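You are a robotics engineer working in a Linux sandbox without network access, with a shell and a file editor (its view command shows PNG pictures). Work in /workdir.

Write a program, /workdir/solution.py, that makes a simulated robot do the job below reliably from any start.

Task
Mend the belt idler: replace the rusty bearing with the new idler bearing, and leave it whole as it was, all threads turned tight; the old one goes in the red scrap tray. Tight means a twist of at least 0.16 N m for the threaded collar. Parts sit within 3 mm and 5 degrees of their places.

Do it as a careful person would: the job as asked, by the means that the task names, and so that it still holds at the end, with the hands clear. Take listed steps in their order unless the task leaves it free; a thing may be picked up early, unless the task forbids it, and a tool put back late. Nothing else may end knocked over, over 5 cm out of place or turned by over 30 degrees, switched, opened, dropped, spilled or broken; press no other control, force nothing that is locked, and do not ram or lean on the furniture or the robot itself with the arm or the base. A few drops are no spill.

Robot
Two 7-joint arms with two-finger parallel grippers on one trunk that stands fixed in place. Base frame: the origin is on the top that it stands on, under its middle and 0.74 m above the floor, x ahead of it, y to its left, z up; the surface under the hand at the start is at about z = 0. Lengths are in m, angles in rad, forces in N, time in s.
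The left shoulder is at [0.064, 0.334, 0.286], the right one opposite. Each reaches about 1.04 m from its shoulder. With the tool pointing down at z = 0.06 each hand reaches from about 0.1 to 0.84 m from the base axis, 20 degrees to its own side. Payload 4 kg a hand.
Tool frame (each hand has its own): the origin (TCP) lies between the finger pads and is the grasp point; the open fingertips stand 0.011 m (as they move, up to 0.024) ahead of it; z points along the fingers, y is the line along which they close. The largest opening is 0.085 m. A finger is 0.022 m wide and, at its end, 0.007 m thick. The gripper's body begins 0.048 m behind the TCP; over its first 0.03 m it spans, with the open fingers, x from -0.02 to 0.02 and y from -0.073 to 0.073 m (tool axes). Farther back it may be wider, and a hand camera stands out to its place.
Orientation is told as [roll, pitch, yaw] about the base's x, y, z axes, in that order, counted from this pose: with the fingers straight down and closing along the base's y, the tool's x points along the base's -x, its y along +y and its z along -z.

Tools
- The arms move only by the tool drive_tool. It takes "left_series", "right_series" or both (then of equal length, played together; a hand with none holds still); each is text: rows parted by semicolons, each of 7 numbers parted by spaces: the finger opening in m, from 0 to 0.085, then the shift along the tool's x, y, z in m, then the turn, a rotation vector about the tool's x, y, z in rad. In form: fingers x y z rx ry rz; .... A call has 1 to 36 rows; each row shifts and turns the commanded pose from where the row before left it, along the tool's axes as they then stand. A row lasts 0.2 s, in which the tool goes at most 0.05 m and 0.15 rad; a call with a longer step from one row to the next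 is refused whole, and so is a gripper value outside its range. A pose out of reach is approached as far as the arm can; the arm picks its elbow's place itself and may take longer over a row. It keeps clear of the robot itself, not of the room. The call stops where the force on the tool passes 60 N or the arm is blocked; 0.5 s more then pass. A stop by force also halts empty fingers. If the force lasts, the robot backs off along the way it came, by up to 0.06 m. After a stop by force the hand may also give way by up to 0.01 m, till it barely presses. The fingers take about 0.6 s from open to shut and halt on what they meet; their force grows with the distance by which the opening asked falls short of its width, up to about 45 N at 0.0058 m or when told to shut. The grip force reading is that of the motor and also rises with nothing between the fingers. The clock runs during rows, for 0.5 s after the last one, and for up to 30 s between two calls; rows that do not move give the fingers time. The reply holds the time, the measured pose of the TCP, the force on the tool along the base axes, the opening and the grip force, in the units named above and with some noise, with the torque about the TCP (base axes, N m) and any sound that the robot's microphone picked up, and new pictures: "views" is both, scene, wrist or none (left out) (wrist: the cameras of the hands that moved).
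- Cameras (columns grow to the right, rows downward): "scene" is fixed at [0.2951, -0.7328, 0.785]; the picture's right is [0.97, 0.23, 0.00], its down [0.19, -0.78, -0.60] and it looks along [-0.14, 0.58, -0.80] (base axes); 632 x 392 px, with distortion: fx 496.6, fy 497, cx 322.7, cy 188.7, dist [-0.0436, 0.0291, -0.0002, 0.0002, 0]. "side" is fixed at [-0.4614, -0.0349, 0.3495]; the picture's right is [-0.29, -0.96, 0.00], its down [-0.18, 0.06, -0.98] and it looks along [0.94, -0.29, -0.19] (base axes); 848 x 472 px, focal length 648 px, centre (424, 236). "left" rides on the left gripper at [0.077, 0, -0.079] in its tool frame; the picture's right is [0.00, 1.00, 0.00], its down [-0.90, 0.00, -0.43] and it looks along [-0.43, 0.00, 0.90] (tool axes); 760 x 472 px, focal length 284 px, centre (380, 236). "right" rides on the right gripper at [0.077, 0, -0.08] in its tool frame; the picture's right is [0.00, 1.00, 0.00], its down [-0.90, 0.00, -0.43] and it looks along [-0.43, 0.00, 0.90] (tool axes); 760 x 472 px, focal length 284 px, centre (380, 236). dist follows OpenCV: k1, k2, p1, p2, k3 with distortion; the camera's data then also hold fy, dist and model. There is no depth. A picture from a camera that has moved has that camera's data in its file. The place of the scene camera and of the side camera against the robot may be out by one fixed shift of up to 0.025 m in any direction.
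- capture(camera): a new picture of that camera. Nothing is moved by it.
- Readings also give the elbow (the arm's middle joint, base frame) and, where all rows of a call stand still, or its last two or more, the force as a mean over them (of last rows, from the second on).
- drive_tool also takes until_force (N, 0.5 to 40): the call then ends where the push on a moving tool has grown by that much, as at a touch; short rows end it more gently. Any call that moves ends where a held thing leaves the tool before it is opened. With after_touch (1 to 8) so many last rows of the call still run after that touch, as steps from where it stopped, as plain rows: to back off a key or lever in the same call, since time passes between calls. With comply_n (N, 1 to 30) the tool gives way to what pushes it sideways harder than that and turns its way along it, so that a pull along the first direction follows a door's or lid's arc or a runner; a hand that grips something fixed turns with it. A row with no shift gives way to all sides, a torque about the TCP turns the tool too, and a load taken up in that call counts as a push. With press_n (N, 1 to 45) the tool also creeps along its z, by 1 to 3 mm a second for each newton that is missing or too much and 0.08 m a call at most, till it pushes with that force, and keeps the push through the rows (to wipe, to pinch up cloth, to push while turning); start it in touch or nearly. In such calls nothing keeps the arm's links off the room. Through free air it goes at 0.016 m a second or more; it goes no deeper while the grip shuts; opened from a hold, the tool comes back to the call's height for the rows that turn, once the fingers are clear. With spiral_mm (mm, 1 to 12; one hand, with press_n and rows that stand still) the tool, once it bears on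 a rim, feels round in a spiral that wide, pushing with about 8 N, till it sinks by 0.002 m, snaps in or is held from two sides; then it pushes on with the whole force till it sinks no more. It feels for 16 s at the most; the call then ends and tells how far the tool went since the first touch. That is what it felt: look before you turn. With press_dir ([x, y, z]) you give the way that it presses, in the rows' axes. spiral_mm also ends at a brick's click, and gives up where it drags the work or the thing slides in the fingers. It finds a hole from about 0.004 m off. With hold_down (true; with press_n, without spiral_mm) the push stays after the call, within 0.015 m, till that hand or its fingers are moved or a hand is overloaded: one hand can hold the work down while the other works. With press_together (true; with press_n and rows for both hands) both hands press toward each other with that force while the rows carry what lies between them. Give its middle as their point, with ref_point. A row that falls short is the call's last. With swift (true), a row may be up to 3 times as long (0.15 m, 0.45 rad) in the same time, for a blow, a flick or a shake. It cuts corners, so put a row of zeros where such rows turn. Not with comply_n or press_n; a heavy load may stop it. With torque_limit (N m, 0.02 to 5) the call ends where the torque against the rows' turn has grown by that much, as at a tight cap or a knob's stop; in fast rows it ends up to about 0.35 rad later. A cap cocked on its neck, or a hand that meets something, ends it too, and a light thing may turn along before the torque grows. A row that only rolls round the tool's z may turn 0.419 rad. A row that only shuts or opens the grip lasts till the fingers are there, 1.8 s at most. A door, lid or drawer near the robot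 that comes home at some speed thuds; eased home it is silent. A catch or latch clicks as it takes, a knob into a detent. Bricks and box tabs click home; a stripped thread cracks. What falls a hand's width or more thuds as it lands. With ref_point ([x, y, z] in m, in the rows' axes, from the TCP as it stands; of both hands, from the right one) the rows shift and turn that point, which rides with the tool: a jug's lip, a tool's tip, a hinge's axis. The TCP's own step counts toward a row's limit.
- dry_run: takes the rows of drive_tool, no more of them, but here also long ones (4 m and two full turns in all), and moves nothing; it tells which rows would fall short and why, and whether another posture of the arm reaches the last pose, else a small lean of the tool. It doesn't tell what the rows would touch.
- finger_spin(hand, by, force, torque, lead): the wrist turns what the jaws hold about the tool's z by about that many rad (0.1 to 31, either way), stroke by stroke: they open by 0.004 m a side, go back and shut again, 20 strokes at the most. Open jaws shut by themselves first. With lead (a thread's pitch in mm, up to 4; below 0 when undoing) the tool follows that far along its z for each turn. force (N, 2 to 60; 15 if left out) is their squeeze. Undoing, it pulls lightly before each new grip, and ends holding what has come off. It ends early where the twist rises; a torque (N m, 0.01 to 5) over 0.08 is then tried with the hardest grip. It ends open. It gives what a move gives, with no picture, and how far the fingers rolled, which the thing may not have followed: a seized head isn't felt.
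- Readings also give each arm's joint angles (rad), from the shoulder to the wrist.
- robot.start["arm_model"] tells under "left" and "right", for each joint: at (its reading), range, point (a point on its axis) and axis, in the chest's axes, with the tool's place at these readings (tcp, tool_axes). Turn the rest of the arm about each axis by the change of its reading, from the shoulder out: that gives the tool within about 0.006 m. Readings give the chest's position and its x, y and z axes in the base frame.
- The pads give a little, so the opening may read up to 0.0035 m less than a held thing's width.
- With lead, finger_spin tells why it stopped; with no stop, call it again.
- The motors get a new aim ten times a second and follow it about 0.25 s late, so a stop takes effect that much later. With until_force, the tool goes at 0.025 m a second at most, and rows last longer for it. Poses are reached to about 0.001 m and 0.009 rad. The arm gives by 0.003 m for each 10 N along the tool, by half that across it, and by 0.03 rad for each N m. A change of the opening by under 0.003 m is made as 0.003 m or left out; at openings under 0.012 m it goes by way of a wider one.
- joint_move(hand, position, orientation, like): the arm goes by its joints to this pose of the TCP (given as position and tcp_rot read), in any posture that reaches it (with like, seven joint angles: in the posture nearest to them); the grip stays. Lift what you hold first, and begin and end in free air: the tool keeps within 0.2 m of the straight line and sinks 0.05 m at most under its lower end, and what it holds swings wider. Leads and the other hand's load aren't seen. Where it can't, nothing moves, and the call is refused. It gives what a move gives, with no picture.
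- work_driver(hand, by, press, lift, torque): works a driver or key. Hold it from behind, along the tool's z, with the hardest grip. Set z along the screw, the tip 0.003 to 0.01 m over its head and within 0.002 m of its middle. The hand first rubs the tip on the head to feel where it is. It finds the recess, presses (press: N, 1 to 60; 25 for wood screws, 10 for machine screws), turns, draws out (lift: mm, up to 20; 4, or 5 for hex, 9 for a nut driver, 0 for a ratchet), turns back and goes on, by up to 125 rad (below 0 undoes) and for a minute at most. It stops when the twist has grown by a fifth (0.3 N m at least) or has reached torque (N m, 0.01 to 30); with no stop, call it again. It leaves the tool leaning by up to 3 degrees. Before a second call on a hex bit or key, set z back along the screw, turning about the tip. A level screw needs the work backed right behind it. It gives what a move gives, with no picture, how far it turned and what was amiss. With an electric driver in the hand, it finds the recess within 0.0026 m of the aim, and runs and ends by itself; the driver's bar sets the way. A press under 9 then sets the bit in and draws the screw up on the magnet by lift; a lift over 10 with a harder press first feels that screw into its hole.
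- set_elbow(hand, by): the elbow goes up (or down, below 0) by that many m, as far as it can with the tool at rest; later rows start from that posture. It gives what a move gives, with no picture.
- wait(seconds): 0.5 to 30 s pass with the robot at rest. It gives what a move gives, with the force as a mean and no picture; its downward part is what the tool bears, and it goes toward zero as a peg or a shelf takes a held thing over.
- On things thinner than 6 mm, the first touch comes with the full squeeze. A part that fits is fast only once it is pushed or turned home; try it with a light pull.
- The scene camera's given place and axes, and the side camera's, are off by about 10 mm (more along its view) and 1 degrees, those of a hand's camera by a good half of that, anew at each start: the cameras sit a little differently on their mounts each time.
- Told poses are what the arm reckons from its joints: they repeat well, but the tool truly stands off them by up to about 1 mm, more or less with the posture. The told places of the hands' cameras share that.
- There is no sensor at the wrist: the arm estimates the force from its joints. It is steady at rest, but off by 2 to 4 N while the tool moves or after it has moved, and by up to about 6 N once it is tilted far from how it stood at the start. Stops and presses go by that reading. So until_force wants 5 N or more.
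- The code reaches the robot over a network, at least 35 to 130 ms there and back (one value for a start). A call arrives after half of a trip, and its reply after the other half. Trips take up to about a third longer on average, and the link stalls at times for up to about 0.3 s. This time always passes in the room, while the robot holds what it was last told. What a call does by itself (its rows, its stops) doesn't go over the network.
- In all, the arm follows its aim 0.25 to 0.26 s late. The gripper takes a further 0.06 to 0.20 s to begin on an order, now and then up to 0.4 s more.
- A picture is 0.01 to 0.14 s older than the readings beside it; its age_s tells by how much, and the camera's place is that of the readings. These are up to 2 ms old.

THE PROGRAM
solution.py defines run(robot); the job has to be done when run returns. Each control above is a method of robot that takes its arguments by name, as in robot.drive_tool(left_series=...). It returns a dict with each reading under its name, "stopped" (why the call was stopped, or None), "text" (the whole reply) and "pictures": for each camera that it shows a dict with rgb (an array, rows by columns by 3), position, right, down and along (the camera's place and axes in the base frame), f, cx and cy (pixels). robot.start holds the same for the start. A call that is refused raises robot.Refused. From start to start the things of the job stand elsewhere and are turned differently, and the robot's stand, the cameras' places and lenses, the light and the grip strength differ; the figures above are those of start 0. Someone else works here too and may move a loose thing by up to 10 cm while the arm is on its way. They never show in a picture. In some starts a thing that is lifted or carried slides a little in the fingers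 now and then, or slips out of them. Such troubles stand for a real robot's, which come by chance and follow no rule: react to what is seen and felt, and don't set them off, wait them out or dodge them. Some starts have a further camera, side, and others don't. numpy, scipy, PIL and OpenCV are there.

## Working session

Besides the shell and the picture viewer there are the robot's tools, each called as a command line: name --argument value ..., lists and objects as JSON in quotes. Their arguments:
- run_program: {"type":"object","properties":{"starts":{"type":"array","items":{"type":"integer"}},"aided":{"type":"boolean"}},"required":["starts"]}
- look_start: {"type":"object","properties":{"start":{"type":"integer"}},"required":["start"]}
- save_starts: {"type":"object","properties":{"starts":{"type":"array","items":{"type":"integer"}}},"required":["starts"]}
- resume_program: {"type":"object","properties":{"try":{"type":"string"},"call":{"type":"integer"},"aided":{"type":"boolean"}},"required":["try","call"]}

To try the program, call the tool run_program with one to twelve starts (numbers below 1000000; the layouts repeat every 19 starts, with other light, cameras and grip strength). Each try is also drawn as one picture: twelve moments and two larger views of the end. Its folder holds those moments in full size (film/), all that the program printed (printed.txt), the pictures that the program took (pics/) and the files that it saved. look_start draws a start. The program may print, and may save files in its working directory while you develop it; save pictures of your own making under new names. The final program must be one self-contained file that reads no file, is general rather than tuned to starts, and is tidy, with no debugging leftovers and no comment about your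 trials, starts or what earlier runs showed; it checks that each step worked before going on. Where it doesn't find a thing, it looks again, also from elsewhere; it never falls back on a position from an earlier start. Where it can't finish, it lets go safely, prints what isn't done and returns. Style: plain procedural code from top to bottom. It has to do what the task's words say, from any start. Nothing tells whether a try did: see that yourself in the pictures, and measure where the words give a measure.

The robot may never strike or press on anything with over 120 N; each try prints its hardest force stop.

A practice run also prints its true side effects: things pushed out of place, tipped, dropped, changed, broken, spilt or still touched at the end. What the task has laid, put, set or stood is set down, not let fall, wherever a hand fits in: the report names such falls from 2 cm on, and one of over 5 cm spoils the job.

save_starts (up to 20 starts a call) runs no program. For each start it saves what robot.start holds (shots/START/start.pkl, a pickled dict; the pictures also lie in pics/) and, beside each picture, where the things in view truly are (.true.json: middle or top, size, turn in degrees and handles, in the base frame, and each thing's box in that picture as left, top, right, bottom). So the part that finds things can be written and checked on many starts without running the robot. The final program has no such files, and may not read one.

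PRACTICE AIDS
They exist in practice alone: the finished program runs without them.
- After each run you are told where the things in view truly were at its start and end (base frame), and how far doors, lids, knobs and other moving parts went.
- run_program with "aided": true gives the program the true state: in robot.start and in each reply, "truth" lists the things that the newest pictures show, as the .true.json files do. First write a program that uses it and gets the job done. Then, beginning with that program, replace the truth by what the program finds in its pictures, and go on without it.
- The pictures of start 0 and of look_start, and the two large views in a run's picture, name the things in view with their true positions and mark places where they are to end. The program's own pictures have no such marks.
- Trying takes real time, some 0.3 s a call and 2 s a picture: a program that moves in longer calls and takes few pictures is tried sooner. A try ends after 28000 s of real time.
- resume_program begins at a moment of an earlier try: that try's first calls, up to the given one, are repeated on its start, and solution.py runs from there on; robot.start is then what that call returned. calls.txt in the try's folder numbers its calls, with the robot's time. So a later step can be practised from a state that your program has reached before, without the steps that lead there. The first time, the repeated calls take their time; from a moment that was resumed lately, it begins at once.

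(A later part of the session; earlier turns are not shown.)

```bash
cd /workdir && ls && ls dev | head -100 && cat dev/mk.sh && wc -l src/*.py && cat src/a_head.py src/c_motion.py
```

```text
__pycache__
dev
pics
runs
shots
solution.py
src
start0
view
base.py
cam.py
cap.py
cp.py
data.py
dr.py
e1.py
e10.py
e2.py
e3.py
e4.py
e5.py
e6.py
e7.py
e8.py
e9.py
ev.py
final_029.py
final_038.py
lg.py
lie.py
mk.sh
mont.py
mp.py
ov.py
pose.py
pr.sh
s1.py
sheet.py
src_021
src_028
src_029
src_038
t1.py
t10.py
t11.py
t12.py
t13.py
t14.py
t15.py
t16.py
t17.py
t18.py
t19.py
t2.py
t20.py
t21.py
t22.py
t23.py
t24.py
t3.py
t4.py
t5.py
t6.py
t7.py
t8.py
t9.py
vw.py
wrap.py
x1.py
x2.py
x20.py
x21.py
x22.py
x23.py
x24.py
x25.py
#!/bin/bash
# mk.sh [final]
cd /workdir
cat src/a_head.py src/b_vision.py src/c_motion.py src/d_find.py src/e_shaft.py > solution.py
[ "$1" = final ] || cat dev/wrap.py >> solution.py
python3 -m py_compile solution.py && (python3 -m pyflakes solution.py 2>/dev/null; wc -l solution.py)
   66 src/a_head.py
  354 src/b_vision.py
  193 src/c_motion.py
  320 src/d_find.py
  216 src/e_shaft.py
 1149 total
"""Mend the belt idler: strip the shaft, scrap the rusty bearing, and build it up with the new one.

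A pose is [x, y, z, yaw, lean] of the TCP; lean tips the tool about the line on which the fingers close.
"""
from collections import deque, namedtuple
from itertools import product
from types import SimpleNamespace

import cv2
import numpy as np
from scipy import ndimage, optimize
from scipy.spatial.transform import Rotation

# seat: height of the underside on the shaft. face: inner and outer radius of the coloured ring that is searched
# for, and its height. edges: outlines as (radius, lower z, upper z, side on which the channel is higher).
Thing = namedtuple('Thing', 'name radius height seat colour face channel edges')
SEAL = ((0.0145, 0.016, 0.016, 1), (0.0100, 0.016, 0.016, -1))
CAP = Thing('grease cap', 0.0085, 0.015, 0.103, 'red', (0, 0.0085, 0.007), (1, -1, 0), ((0.0085, 0, 0.0138, 1),))
COLLAR = Thing('threaded collar', 0.015, 0.014, 0.088, 'black', (0, 0.015, 0.007), (0, -1, 0),
               ((0.015, 0.004, 0.014, 1),))
UPPER = Thing('upper bearing', 0.0175, 0.016, 0.072, 'blue', (0.0105, 0.014, 0.016), (-1, 0, 1), SEAL)
PULLEY = Thing('pulley', 0.029, 0.032, 0.048, 'grey', (0.020, 0.029, 0.032), (1, -1, 0), ((0.029, 0, 0.032, 1),))
SPACER = Thing('spacer', 0.0105, 0.016, 0.056, 'gold', (0.0075, 0.0105, 0.016), (1, 0, 0),
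               ((0.0105, 0.016, 0.016, 1), (0.0075, 0.016, 0.016, -1)))
RUSTY = Thing('rusty bearing', 0.0175, 0.016, 0.040, 'brown', (0, 0.0175, 0.008), (1, -1, 0), ((0.0175, 0, 0.016, 1),))
NEW = UPPER._replace(name='new bearing', seat=0.040)
TRAY = Thing('scrap tray', 0.050, 0.028, None, 'red', (0, 0.050, 0.022), None, ())
STACK = (CAP, COLLAR, PULLEY, SPACER, RUSTY)       # from the top; the upper bearing comes off with the pulley
# Parts that have a right way up, as cylinders: (radius, lower z, upper z).
ONE_WAY = {CAP: ((0.0085, 0, 0.015),), COLLAR: ((0.010, 0, 0.004), (0.015, 0.004, 0.014)),
           PULLEY: ((0.028, 0, 0.032), (0.0175, 0.032, 0.040))}
TRAY_EXTRA = 0.015      # its half length less its half width
TRAY_FLOOR = 0.004
SHAFT = ((0.021, 0.037), (0.0072, 0.087), (0.0045, 0.112))      # radius and top of its steps

SIDE = {'left': 1, 'right': -1}
SHOULDER = {hand: np.array([0.064, 0.334 * side, 0.286]) for hand, side in SIDE.items()}
UP = np.array([0, 0, 1])
DOWN = np.diag([-1.0, 1.0, -1.0])
TIP = 0.0245            # fingertips ahead of the TCP
GRIP = 0.0262           # TCP above the underside of a gripped part
HOVER = 0.040           # from the last look to the grip
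CARRY = 0.155           # TCP height at which a held part clears the shaft
LEAD = 0.0015           # of the collar's thread
STROKE = 3.2
TIGHT = 0.16
LEANS = (0.0, 0.2, -0.2, 0.35, -0.35, 0.5)
TIPPING = 1.0           # lean with which a part is set down so that it falls onto its next face
FALLEN = 0.014          # height at which fallen parts are looked for
TRIES = 6

CELL = 0.004
GRID = np.stack(np.meshgrid(np.arange(-0.3, 0.76, CELL), np.arange(-0.8, 0.8, CELL), indexing='ij'), -1)
LEVELS = np.array([0.004, 0.012, 0.02, 0.03, 0.04, 0.05, 0.07, 0.09, 0.12, 0.15, 0.18, 0.21, 0.24, 0.27])
TALL = 0.28             # height assumed for unseen room on the bench
WALL = 1.0              # and beyond the ground that has been seen
SLANT = 2.3             # rise per run that the leaflet's sheet stays under
MARGINS = (0.004, 0.008, 0.016, 0.028)

job = SimpleNamespace()


class Stuck(Exception):
    """The job cannot go on."""


# ---------------------------------------------------------------- moving

def wrap(angle):
    return (angle + np.pi) % (2 * np.pi) - np.pi


def axes(yaw, lean, roll=0.0):
    return Rotation.from_euler('xyz', [roll, lean, yaw]).as_matrix() @ DOWN


def reading(hand, name):
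    return np.array(job.reply[f'{hand}_{name}'], float)


def here(hand):
    _, lean, yaw = reading(hand, 'tcp_rot')
    return np.array([*reading(hand, 'position'), yaw, lean])


def other(hand):
    return 'left' if hand == 'right' else 'right'


def polar(hand, point):
    x, y = point[:2] - SHOULDER[hand][:2]
    return np.hypot(x, y), np.arctan2(y, x)


def cartesian(hand, radius, azimuth):
    return SHOULDER[hand][:2] + radius * np.array([np.cos(azimuth), np.sin(azimuth)])


def wrist_turn(hand):
    """The tool's yaw against the forearm; the last joint lets it lie between 0 and 2 pi."""
    return np.pi - SIDE[hand] * reading(hand, 'joint angles')[6]


def facing(hand, xy, z, turn=np.pi, lean=0.0):
    """The pose at this place with about that turn of the wrist."""
    return np.array([*xy, z, polar(hand, xy)[1] + turn, lean])


def backed(pose, distance):
    return pose - np.append(axes(*pose[3:])[:, 2] * distance, [0, 0])


def raised(pose, distance):
    return pose + [0, 0, distance, 0, 0]


def in_reach(hand, pose):
    return 0.255 < np.linalg.norm(backed(pose, 0.31)[:3] - SHOULDER[hand]) < 0.71


def rows_along(hand, path, step=0.04, turn=0.14):
    """Rows that lead from the measured pose through the poses of the path."""
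    last = np.append(here(hand), reading(hand, 'tcp_rot')[0])
    frame, rows = axes(*last[3:]), []
    for pose in path:
        change = np.append(pose, 0) - last
        change[3] = wrap(change[3])
        count = int(max(np.linalg.norm(change[:3]) / step, np.linalg.norm(change[3:]) / turn)) + 1
        for k in range(1, count + 1):
            ahead = axes(*(last + change * k / count)[3:])
            rows.append([*(frame.T @ change[:3] / count), *Rotation.from_matrix(frame.T @ ahead).as_rotvec()])
            frame = ahead
        last = last + change
    return rows


def series(hand, rows):
    return {f'{hand}_series': '; '.join(' '.join(f'{v:.6f}' for v in (job.jaws[hand], *row)) for row in rows)}


def drive(hand, rows, **options):
    """Play the rows; returns why they were stopped, or None."""
    for first in range(0, len(rows), 36):
        job.reply = job.robot.drive_tool(**series(hand, rows[first:first + 36]), **options)
        if job.reply['stopped']:
            break
    return job.reply['stopped']


def push(distance, step=0.002):
    """Rows that shift along the fingers."""
    count = int(abs(distance) / step - 1e-6) + 1
    return [[0, 0, distance / count, 0, 0, 0]] * count


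def roll(angle, step=0.35, lead=0.0):
    """Rows that turn about the fingers, clockwise from above, and follow a thread of that lead."""
    count = int(abs(angle) / step) + 1
    return [[0, 0, lead * angle / count / (2 * np.pi), 0, 0, angle / count]] * count


def set_jaws(hand, opening):
    job.jaws[hand] = opening
    drive(hand, push(0))


def holds(hand, part):
    return job.jaws[hand] == 0 and abs(reading(hand, 'opening') - 2 * part.radius + 0.0005) < 0.003


def can_follow(hand, path):
    rows = rows_along(hand, path[:-3:max(2, len(path) // 12)] + path[-3:], 1.0, 1.0)
    return 'fall short' not in job.robot.dry_run(**series(hand, rows))['text']


def route(hand, goal, chart, points, bulge):
    """A path that swings about the shoulder to the goal and stays over the chart's heights."""
    start = here(hand)
    (r0, a0), (r1, a1) = polar(hand, start), polar(hand, goal)
    forearm = start[3] - wrist_turn(hand)
    yaw = forearm + wrap(a1 - forearm) + (goal[3] - a1) % (2 * np.pi)
    length = spread(goal[:2] - start[:2]) + 2 * abs(bulge)
    count = int(max(length / 0.035, np.hypot(yaw - start[3], goal[4] - start[4]) / 0.135)) + 1
    fine = np.array([[*cartesian(hand, r0 + (r1 - r0) * t + bulge * np.sin(np.pi * t), a0 + (a1 - a0) * t),
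                      *(start[2:] + t * (np.array([goal[2], yaw, goal[4]]) - start[2:]))]
                     for t in np.linspace(0, 1, 3 * count + 1)])
    low = np.array([pose[2] + lift_needed(chart, points, pose) + 0.005 for pose in fine])
    if low[0] > WALL / 2:
        low = np.minimum(low, TALL + TIP + 0.005)
    z = np.maximum(fine[:, 2], ndimage.maximum_filter1d(low, 5))
    fine[:, 2] = np.minimum(np.maximum.accumulate(z), np.maximum.accumulate(z[::-1])[::-1])
    return [*fine[::3], goal]


def travel(hand, goals, then=0.0, load=None, opening=None):
    """Go to the first of the poses from which the tool can also go on by `then`; returns it, or None."""
    if opening is not None:
        job.jaws[hand] = opening
    chart = widened(heights(), 0.012)
    points = hand_points(max(reading(hand, 'opening'), job.jaws[hand]), load)
    for attempt, bulge in enumerate((0.0, 0.0, -0.1, 0.1, -0.2)):
        if attempt == 1 and goals:
            job.reply = job.robot.set_elbow(hand=hand, by=0.2)
        for goal in goals[:None if attempt else 3]:
            path = route(hand, goal, chart, points, bulge)
            if max(pose[2] for pose in path) > WALL / 2 or not can_follow(hand, path + [raised(goal, -then)]):
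                continue
            stopped = drive(hand, rows_along(hand, path)) or ''
            if load and not holds(hand, load):
                return None
            if 'force' in stopped or 'blocked' in stopped:
                reached = np.argmin([np.linalg.norm(pose[:3] - here(hand)[:3]) for pose in path])
                drive(hand, rows_along(hand, path[:max(reached, 1)][::-1]))
                return None
            if abs(wrap(here(hand)[3] - wrist_turn(hand) - polar(hand, goal)[1])) > 0.4:
                job.reply = job.robot.set_elbow(hand=hand, by=0.2)
            if np.linalg.norm(here(hand)[:3] - goal[:3]) < 0.01:
                drive(hand, rows_along(hand, [goal]))
                return None if load and not holds(hand, load) else goal
    return None


def feel(hand, goal):
    """Move straight to the goal or until the tool touches something; a stop that gives way is passed."""
    for _ in range(TRIES):
        before = here(hand)
        if not drive(hand, rows_along(hand, [goal], 0.004), until_force=8) or here(hand)[2] > before[2] - 0.001:
            return


def rise_to(hand, z, step=0.02):
    """Go straight up, also under load."""
    pose = here(hand)
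    drive(hand, rows_along(hand, [raised(pose, max(z - pose[2], 0))], step))


def make_way(hand):
    """Swing this arm outward over open ground until it is clear of the other one's work."""
    work = [job.axis, *(at[:2] for at in job.at.values() if polar(other(hand), at)[0] < 0.8)]
    swept = np.concatenate([np.linspace(SHOULDER[other(hand)][:2], xy, 20) for xy in work])
    ground, places = within(job.free[0]), []
    for azimuth in SIDE[hand] * np.arange(-0.75, 1.8, 0.3):
        xy = cartesian(hand, 0.26, azimuth)
        if places and (spread(swept - places[0]).min() > 0.3 or lookup(ground, xy) < 0.12):
            break
        places.insert(0, xy)
    goals = [facing(hand, xy, 0.36) for xy in places]
    for _ in range(3):
        if travel(hand, goals, opening=0.085) is goals[0]:
            break
        job.reply = job.robot.set_elbow(hand=hand, by=0.2)


def use(hand):
    if job.active != hand:
        make_way(other(hand))
        job.active = hand
```

```bash
cd /workdir && cat src/d_find.py src/e_shaft.py
```

```text
# ---------------------------------------------------------------- finding things

def look(camera):
    """Take a picture, add it to the map and follow the things that have been moved."""
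    view = make_view(camera, job.robot.capture(camera=camera)['pictures'][camera])
    job.views.append(view)
    carve(view)
    for thing, at in job.at.items():
        if camera in job.mount and is_bare(view, thing, at):
            seen = locate(view, thing, at[:2], 0.15)
            job.at[thing] = at if seen is None else seen
    return view


def look_down(hand, xy, z, turn):
    """A picture from above this place, or as near to it as the arm and the room allow; else None."""
    radius, azimuth = polar(hand, xy)
    pose = facing(hand, cartesian(hand, np.clip(radius, 0.27, min(0.65, 0.76 - 0.45 * z)), azimuth), z, turn)
    pose = raised(pose, max(0, lift_needed(widened(heights(slanted=True), 0.012), hand_points(0.085), pose) + 0.005))
    return None if travel(hand, [pose], opening=0.085) is None else look(hand)


def survey():
    """Look over the bench with both hands until the idler is found."""
    hands = sorted(SIDE, key=lambda hand: SIDE[hand] * here(hand)[1])
    for attempt, turn in enumerate((None, np.pi, 1.2, 5.0)):
        for hand in hands:
            look_down(hand, np.array([0.25, 0.16 * SIDE[hand]]), 0.36, turn or np.clip(wrist_turn(hand), 1.2, 5.0))
        cap = find_cap(job.views) if attempt else None
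        if cap is not None:
            return cap
    raise Stuck('the idler is not to be found')


def calibrate(hand, thing, xy, base):
    """Look at a round thing from all sides to learn how the hand's camera sits; returns its place, or None."""
    top = base + thing.height
    for _ in range(2):
        sightings = []
        for rise, turn in ((0.18, np.pi), (0.12, 4.7), (0.047, 5.5), (0.047, 3.93), (0.047, 2.36), (0.047, 0.79),
                           (0.12, 1.57)):
            view = look_down(hand, xy, top + rise, turn)
            seen = None if view is None else locate(view, thing, xy, 0.05 if sightings else 0.12, base)
            if seen is not None:
                sightings.append((view, project(view, np.append(seen, top))[:2]))
                job.mount[hand], xy, miss = solve_mount(sightings, xy, top)
        if len(sightings) >= 4 and miss < 2:
            for view in job.views:
                if view.camera == hand:
                    carve(view)
            return xy
        job.mount.pop(hand, None)
    return None


def hunt(thing, around):
    """Look over the bench from place after place; yields where the thing may be, and whether it seems to stand."""
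    tall = heights() > 0.15
    places = around + square(0.8, 0.2).reshape(-1, 2)
    hidden = lookup(tall, np.linspace(job.axis, places, 40)).any(0)
    places = [around, *places[(lookup(within(job.bench[0]), places) > 0.03) & ~hidden & (spread(places - around) > 0)]]
    near_tall = widened(tall, 0.11) > 0
    first = job.main if polar(job.main, around)[0] < 0.72 else other(job.main)
    for hand in (first, other(first)):
        use(hand)
        for xy in sorted(places, key=lambda xy: spread(xy - around)):
            if polar(hand, xy)[0] > 0.8:
                continue
            views, z = [], 0.31 if lookup(near_tall, xy) else 0.2
            for view in filter(None, (look_down(hand, xy, z, turn) for turn in (np.pi, 5.2, 1.1))):
                views.append(view)
                yield locate(view, thing, around, 0.45), True
            if views and thing is not TRAY:
                yield stray(thing, views, xy), False


def find(thing, around):
    """Where a thing is and where its top points; doubtful sightings are checked from all sides."""
    rejected = []
    for seen, standing in hunt(thing, around):
        if seen is None or any(spread(seen - xy) < 0.02 for xy in rejected):
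            continue
        if (standing and thing not in ONE_WAY) or (thing is RUSTY and in_tray(seen)):
            return seen, UP
        z = 0.055 + 2 * thing.radius + max(abs(polar(job.active, seen)[0] - 0.46) - 0.19, 0)
        views = list(filter(None, (look_down(job.active, seen, z, turn) for turn in (0.79, 2.36, 3.93, 5.5))))
        if len(views) > 1:
            xy, up, fit = pose_of(thing, views, seen)
            plain = up[2] and sum(locate(view, thing, xy, 0.01) is not None for view in views) > 1
            if plain or fit > 0.25:
                return xy, (collar_top(views, xy) if thing is COLLAR and up[2] else up)
        rejected.append(seen)
    raise Stuck(f'the {thing.name} is not to be found')


def search(thing, around):
    """Note where a thing is; a fallen part is stood up first, and one that is hard to see is moved into the open."""
    expected = np.zeros(3)
    for _ in range(2 * TRIES):
        job.at.pop(thing, None)
        xy, up = find(thing, around)
        if up is None:
            up = UP
        elif up[2] > 0:
            job.at[thing] = xy
            return
        if thing is CAP and not up[2] and up @ expected < 0:
            up = -up
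        expected = shift_out(thing, xy, up)
        around = here(job.active)[:2]
    raise Stuck(f'the {thing.name} cannot be stood up')


# ---------------------------------------------------------------- parts on the bench

def wide(part):
    return 2 * part.radius + 0.016


def stances(hand, part, xy, base, lean, without):
    """Poses that grip the part at this place, the roomiest first."""
    top = heights(without)
    charts = [widened(top, margin) for margin in MARGINS]
    points = hand_points(wide(part))
    rated = []
    for turn in np.pi + np.arange(-12, 13) * 0.225:
        pose = backed(facing(hand, xy, base + 0.01 * (1 + abs(lean)), turn, lean), GRIP - 0.01)
        room = sum(lift_needed(chart, points, pose) <= 0 for chart in charts)
        if room and in_reach(hand, pose) and in_reach(hand, raised(pose, HOVER)):
            rated.append((room - 0.6 * abs(turn - np.pi), pose))
    return [pose for _, pose in sorted(rated, key=lambda entry: -entry[0])]


def bench_stances(hand, part, xy, lean):
    return stances(hand, part, xy, TRAY_FLOOR * in_tray(xy), lean, part)


def ways(part, places):
    """The hands and leans with which the part can be gripped at all these places, the plainest first."""
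    return [(hand, lean) for hand in (job.main, other(job.main)) for lean in LEANS
            if all(bench_stances(hand, part, xy, lean) for xy in places)]


def hover(hand, part, xy, lean, load=None):
    """Go above the place; returns the pose for the grip, or None."""
    goals = [raised(pose, HOVER) for pose in bench_stances(hand, part, xy, lean)[:12]]
    pose = travel(hand, goals, HOVER, load, None if load else wide(part))
    return None if pose is None else raised(pose, -HOVER)


def pick(hand, part, pose):
    """From above the pose, go down, grip the part and lift it; False if it is not held then."""
    drive(hand, rows_along(hand, [raised(pose, HOVER / 2)]))
    feel(hand, pose)
    if here(hand)[2] < pose[2] + 0.003:
        set_jaws(hand, 0)
        if not holds(hand, part):
            set_jaws(hand, wide(part))
    rise_to(hand, pose[2] + HOVER)
    return holds(hand, part)


def take(part, destinations=()):
    """Pick up a loose part in a way that also serves these places; returns the hand and its lean, or None."""
    barred, confirmed, aim = set(), False, job.at[part]
    for _ in range(4 * TRIES):
        if spread(job.at[part] - aim) > 0.003:
            barred, confirmed = set(), False
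        aim = job.at[part]
        open_ways = [way for way in ways(part, [aim, *destinations]) if way not in barred]
        if not open_ways:
            break
        hand, lean = open_ways[0]
        use(hand)
        if hand not in job.mount and calibrate(hand, part, aim, 0.0) is None:
            barred.update((hand, lean) for lean in LEANS)
            continue
        pose = hover(hand, part, aim, lean)
        if pose is None:
            barred.add((hand, lean))
            continue
        view = look(hand)
        seen = locate(view, part, job.at[part], 0.03)
        if seen is None and confirmed and not is_bare(view, part, aim):
            seen = aim
        if seen is not None:
            job.at[part] = seen
            if spread(seen - aim) > 0.003:
                continue
            if pick(hand, part, pose + [*(seen - aim), 0, 0, 0]):
                del job.at[part]
                return hand, lean
            barred.add((hand, lean))
        search(part, aim)
        confirmed = True
    return None


def put(hand, part, xy, lean):
    """Set the held part down at this place; False if it is still held, or was lost on the way."""
    floor = in_tray(xy)
    pose = hover(hand, part, xy, lean, part)
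    if pose is None:
        return False
    look(hand)
    if in_tray(xy) != floor or lift_needed(widened(heights(), MARGINS[0]), hand_points(wide(part), part), pose) > 0:
        return False
    feel(hand, raised(pose, -0.008))
    down = holds(hand, part) and here(hand)[2] < pose[2] + 0.012
    if down:
        set_jaws(hand, wide(part))
        job.at[part] = xy
    rise_to(hand, pose[2] + HOVER)
    return down


def free_places(part, shared):
    """Clear places on the bench near the idler, the handiest first; shared ones lie in reach of both hands."""
    top = heights()
    away = spread(GRID - job.axis)
    room = ndimage.distance_transform_edt(job.bench[0] & (top == 0)) * CELL
    elbow_room = ndimage.distance_transform_edt((top < 0.1) | (away < 0.035)) * CELL
    chart = (away + 20 * np.maximum(0.14 - GRID[..., 0], 0) ** 2
             + 4 * np.maximum(0.07 - room, 0) + 2 * np.maximum(0.13 - elbow_room, 0))
    places = GRID[room > part.radius + 0.02]
    passed = lookup(top * (away > 0.035), np.linspace(job.axis, places, 12))
    cost = lookup(chart, places) + 0.6 * np.mean(passed > 0, 0) + 2 * passed.max(0)
    for hand in SIDE:
        radius = spread(places - SHOULDER[hand][:2])
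        cost += 0.3 * (radius < 0.21) + 0.5 * (abs(radius - 0.48) > 0.2) * (shared or hand == job.main)
    while len(places):
        best = places[np.argmin(cost)]
        yield best
        apart = spread(places - best) > 0.03
        places, cost = places[apart], cost[apart]


def park(hand, part, lean=0.0):
    """Set the held part down where it is wanted next; False if it was lost on the way."""
    if part is RUSTY and any(holds(hand, part) and put(hand, part, job.at[TRAY][:2], lean) for _ in range(2)):
        return True
    for xy in free_places(part, part is RUSTY or hand != job.main):
        if not holds(hand, part):
            return False
        if (part is RUSTY or bench_stances(job.main, part, xy, 0.0)) and put(hand, part, xy, lean):
            return True
    raise Stuck(f'there is no room to set down the {part.name}')


def awkward_grips(hand, part, xy, up):
    """Grips for a fallen or cornered part as (pose, the part as the jaws meet it, whether to tip it), best first."""
    endwise = part._replace(radius=ONE_WAY.get(part, [[part.height]])[-1][-1] / 2)
    families = [(0, part), (np.pi, part), (np.pi / 2, endwise), (-np.pi / 2, endwise)]
    yaw = np.arctan2(-up[1], -up[0])
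    base = TRAY_FLOOR * in_tray(xy) + (0 if up[2] else np.clip(part.radius - 0.01, 0, 0.008))
    chart = widened(heights(part, slanted=True), MARGINS[0])
    may_tip = hand == job.main and up[2] <= 0
    rated = []
    for turn, shape in [(turn, part) for turn in np.arange(0, 6.2, 0.3)] if up[2] else families:
        points = hand_points(wide(shape))
        for lean, shift in product(LEANS, (0, 0.004, -0.004, 0.008, -0.008)):
            middle = xy + shift * np.array([np.cos(yaw + turn), np.sin(yaw + turn)])
            pose = backed(np.array([*middle, base + 0.01 * (1 + abs(lean)), yaw + turn, lean]), GRIP - 0.01)
            tip = may_tip and shape is part and (lean < 0 if up[2] else lean <= 0)
            helps = tip and bool(up[2] or turn == 0 or part not in ONE_WAY)
            blocked = max(lift_needed(chart, points, pose), 0)
            twist = abs(wrap(pose[3] - polar(hand, xy)[1] - np.pi))
            if blocked < 0.015 and twist < 2.7 and in_reach(hand, pose) and in_reach(hand, raised(pose, HOVER)):
                cost = 300 * blocked + 100 * abs(shift) + abs(lean + 0.35 * (up[2] < 0)) + 0.1 * twist - helps
                rated.append((cost, pose, shape, tip))
    return [entry[1:] for entry in sorted(rated, key=lambda entry: entry[0])[:15]]


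def shift_out(part, xy, up):
    """Move an awkward part into the open, tipping a fallen one onto its next face; returns its top's direction."""
    above = HOVER + part.radius
    for hand in (job.main, other(job.main)):
        grips = deque(awkward_grips(hand, part, xy, up))
        grips.rotate(-4 * job.misses)
        for pose, shape, tip in grips:
            use(hand)
            if travel(hand, [raised(pose, above)], above, opening=wide(shape)) is None:
                continue
            job.misses = 0 if pick(hand, shape, pose) else job.misses + 1
            if holds(hand, shape) and park(hand, shape, TIPPING if tip else pose[4]):
                del job.at[shape]
                return axes(*here(hand)[3:]) @ axes(*pose[3:]).T @ up
            return up
    raise Stuck(f'the {part.name} lies where it cannot be gripped')


def move_on(part, way):
    """Bring a part to a better place: it is held in this way, or, with no way, it stands in a corner."""
    if way is None:
        shift_out(part, job.at.pop(part), UP)
    elif park(way[0], part, way[1]) and part is not RUSTY:
        return
    search(part, here(job.active)[:2])


def fetch(part):
    """Take a loose part upright in the main hand; one that lies awkwardly is moved to a better place first."""
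    for _ in range(TRIES):
        way = take(part)
        if way == (job.main, 0):
            return
        move_on(part, way)
    raise Stuck(f'the {part.name} is out of reach')


def scrap():
    """See that the rusty bearing is in the tray; it may have to go from hand to hand by way of the bench."""
    search(RUSTY, job.at[RUSTY])
    for _ in range(2 * TRIES):
        if in_tray(job.at[RUSTY]):
            return
        move_on(RUSTY, take(RUSTY, [job.at[TRAY][:2]]) or take(RUSTY))
    raise Stuck('the rusty bearing cannot be brought to the tray')


# ---------------------------------------------------------------- parts on the shaft

def over_shaft(part, opening=None, load=None):
    """Bring the main hand above the shaft; False if its load was lost on the way."""
    use(job.main)
    goals = stances(job.main, part, job.axis, part.seat, 0.0, SHAFT)
    depth = CARRY - part.seat - GRIP
    job.stance = travel(job.main, [raised(pose, depth) for pose in goals], depth, load, opening)
    if job.stance is None and (load is None or holds(job.main, load)):
        raise Stuck('the shaft is out of reach')
    return job.stance is not None


def on_axis(z):
    return raised(job.stance, z - CARRY)


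def probe(part):
    """Feel for the part on the shaft with the fingertips; returns the height of its underside, or None."""
    over_shaft(part, {CAP: 0.0, PULLEY: 0.042}.get(part, 0.018))
    feel(job.main, on_axis(part.seat + part.height + TIP - 0.008))
    base = here(job.main)[2] - TIP - part.height
    if base > part.seat - 0.005:
        return base
    rise_to(job.main, CARRY)
    return None


def grip(part, base):
    """From the probing touch, go round the part and shut the fingers on it."""
    drive(job.main, push(-0.003))
    set_jaws(job.main, wide(part))
    feel(job.main, on_axis(base + GRIP))
    set_jaws(job.main, 0)


def release(part):
    set_jaws(job.main, wide(part))
    rise_to(job.main, CARRY)


def ease_to(part, base):
    """Shift the gripped part along the shaft while twisting it to and fro, which eases a tight fit."""
    hand = job.main
    for _ in range(8):
        left = np.clip(here(hand)[2] - GRIP - base, -0.01, 0.01)
        if abs(left) < 0.001 or not holds(hand, part):
            return
        if drive(hand, [[0, 0, left / 12, 0, 0, 0.4 * way] for way in [-1] * 3 + [1] * 6 + [-1] * 3]):
            return


def regrip_collar(z, turn):
    """Open, roll the wrist to that turn and grip the collar again."""
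    hand = job.main
    set_jaws(hand, wide(COLLAR))
    job.stance = facing(hand, job.axis, CARRY, turn)
    drive(hand, roll((here(hand)[3] - job.stance[3] + turn) % (2 * np.pi) - turn, 0.4))
    drive(hand, rows_along(hand, [on_axis(z)]))
    set_jaws(hand, 0)


def unscrew():
    """Undo the gripped collar stroke by stroke until it follows a light pull."""
    hand = job.main
    for _ in range(16):
        regrip_collar(here(hand)[2], np.pi - STROKE / 2)
        before = here(hand)[2]
        drive(hand, roll(-STROKE, 0.4, LEAD) + push(-0.006, 0.003))
        if here(hand)[2] > before + 0.0045:
            return
    raise Stuck('the collar does not come undone')


def screw_on(angle, step, **options):
    """Turn the collar down its thread by one stroke and let go; True if it bore the twist that is asked."""
    hand = job.main
    regrip_collar(max(here(hand)[2], job.seat[COLLAR] + GRIP + 0.001), np.pi + angle / 2)
    stopped = drive(hand, push(0.001) + roll(angle, step, LEAD), **options)
    borne = reading(hand, 'wrist_torque')[2]
    set_jaws(hand, wide(COLLAR))
    return bool(stopped) or borne - reading(hand, 'wrist_torque')[2] > TIGHT


def tighten():
    """Run the collar down until it stops, and prove it with a slow stroke on which the pads slip."""
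    return any(screw_on(STROKE, 0.4, torque_limit=0.35) and screw_on(0.6, 0.04) for _ in range(14))


def remove(part):
    """Take the topmost part off the shaft and set it down."""
    hand, last_held = job.main, job.axis
    for _ in range(TRIES):
        base = probe(part)
        if base is None and part not in job.seat:
            raise Stuck(f'the {part.name} is not on the shaft')
        if base is None:
            return search(part, last_held)
        job.seat.setdefault(part, base)
        grip(part, base)
        if part is COLLAR:
            unscrew()
        elif part is not CAP:
            ease_to(part, min(base + 0.015, 0.09) if part is PULLEY else 0.09)
        if holds(hand, part):
            rise_to(hand, CARRY, 0.004)
        if holds(hand, part) and here(hand)[2] > CARRY - 0.015 and park(hand, part):
            return
        last_held = here(hand)[:2]
        release(part)
    raise Stuck(f'the {part.name} does not come off')


def insert(part):
    """Lower the held part onto the shaft as far as it goes easily."""
    hand = job.main
    feel(hand, on_axis(part.seat + GRIP - 0.008))
    entered = {NEW: 0.086, UPPER: 0.086, COLLAR: 0.106, CAP: 0.109}.get(part, 0.07)
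    if here(hand)[2] - GRIP > entered and holds(hand, part):
        drive(hand, push(0) * 3, press_n=12, spiral_mm=4)
        feel(hand, on_axis(part.seat + GRIP - 0.008))
    if part is NEW:
        ease_to(part, job.seat[part])


def mount(part):
    """Put a part on the shaft and make sure that it sits as low as it did before."""
    hand, last_held = job.main, job.axis
    for _ in range(TRIES):
        if part in job.at:
            fetch(part)
            if over_shaft(part, load=part):
                insert(part)
            last_held = here(hand)[:2]
            release(part)
        base = probe(part)
        if base is None:
            search(part, last_held)
            continue
        tight = True
        if part is COLLAR:
            grip(part, base)
            tight = tighten()
            release(part)
            base = probe(part)
        elif part is CAP or base > job.seat[part] + 0.0007:
            drive(hand, push(0) * 12, press_n=42)
            drive(hand, push(-0.025, 0.005))
            base = probe(part)
        rise_to(hand, CARRY)
        if base is not None and abs(base - job.seat[part]) > 0.0012:
            remove(part)
            search(part, job.at[part])
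        elif base is not None and tight:
            return
    raise Stuck(f'the {part.name} does not go home')


# ---------------------------------------------------------------- the job

def begin(robot):
    job.robot, job.reply = robot, robot.start
    job.jaws = {hand: min(float(reading(hand, 'opening')), 0.085) for hand in SIDE}
    job.mount, job.at, job.seat = {}, {}, {}
    job.axis, job.active, job.misses = np.zeros(2), None, 0
    job.free = np.zeros((len(LEVELS), *GRID.shape[:2]), bool)
    job.bench = job.free[:1].copy()
    job.views = deque((make_view(camera, picture) for camera, picture in robot.start['pictures'].items()
                       if camera != 'side'), 16)
    for view in job.views:
        carve(view)


def find_work():
    """Find the idler's shaft, choose the hand that works on it, and find the tray and the new bearing."""
    job.axis = survey()
    job.main = min(SIDE, key=lambda hand: abs(polar(hand, job.axis)[0] - 0.47))
    use(job.main)
    axis = calibrate(job.main, CAP, job.axis, CAP.seat)
    if axis is None:
        raise Stuck('the idler cannot be seen well enough')
    job.axis = axis
    for thing in (TRAY, NEW):
        sightings = (locate(view, thing, job.axis, 0.45) for view in reversed(job.views))
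        seen = next((at for at in sightings if at is not None), None)
        job.at[thing] = find(thing, job.axis)[0] if seen is None else seen
    make_way(other(job.active))


def let_go():
    """Set down whatever is held, open the fingers and lift the hands clear."""
    for hand in SIDE:
        if job.jaws[hand] == 0 and reading(hand, 'opening') > 0.005:
            feel(hand, raised(here(hand), GRIP - 0.003 - here(hand)[2]))
            set_jaws(hand, min(reading(hand, 'opening') + 0.016, 0.085))
        rise_to(hand, 0.25)


def run(robot):
    begin(robot)
    undone = ['taking off the rusty bearing', 'building up the idler', 'scrapping the rusty bearing']
    try:
        find_work()
        for part in STACK:
            remove(part)
        undone.pop(0)

        job.seat[NEW], job.seat[UPPER] = job.seat[RUSTY], job.seat[COLLAR] - UPPER.height
        for part in (NEW, SPACER, PULLEY, UPPER, COLLAR, CAP):
            mount(part)
        undone.pop(0)

        scrap()
    except (Stuck, robot.Refused) as trouble:
        print(f'Stopped: {trouble}. Not done: {", ".join(undone)}.')
    let_go()
```

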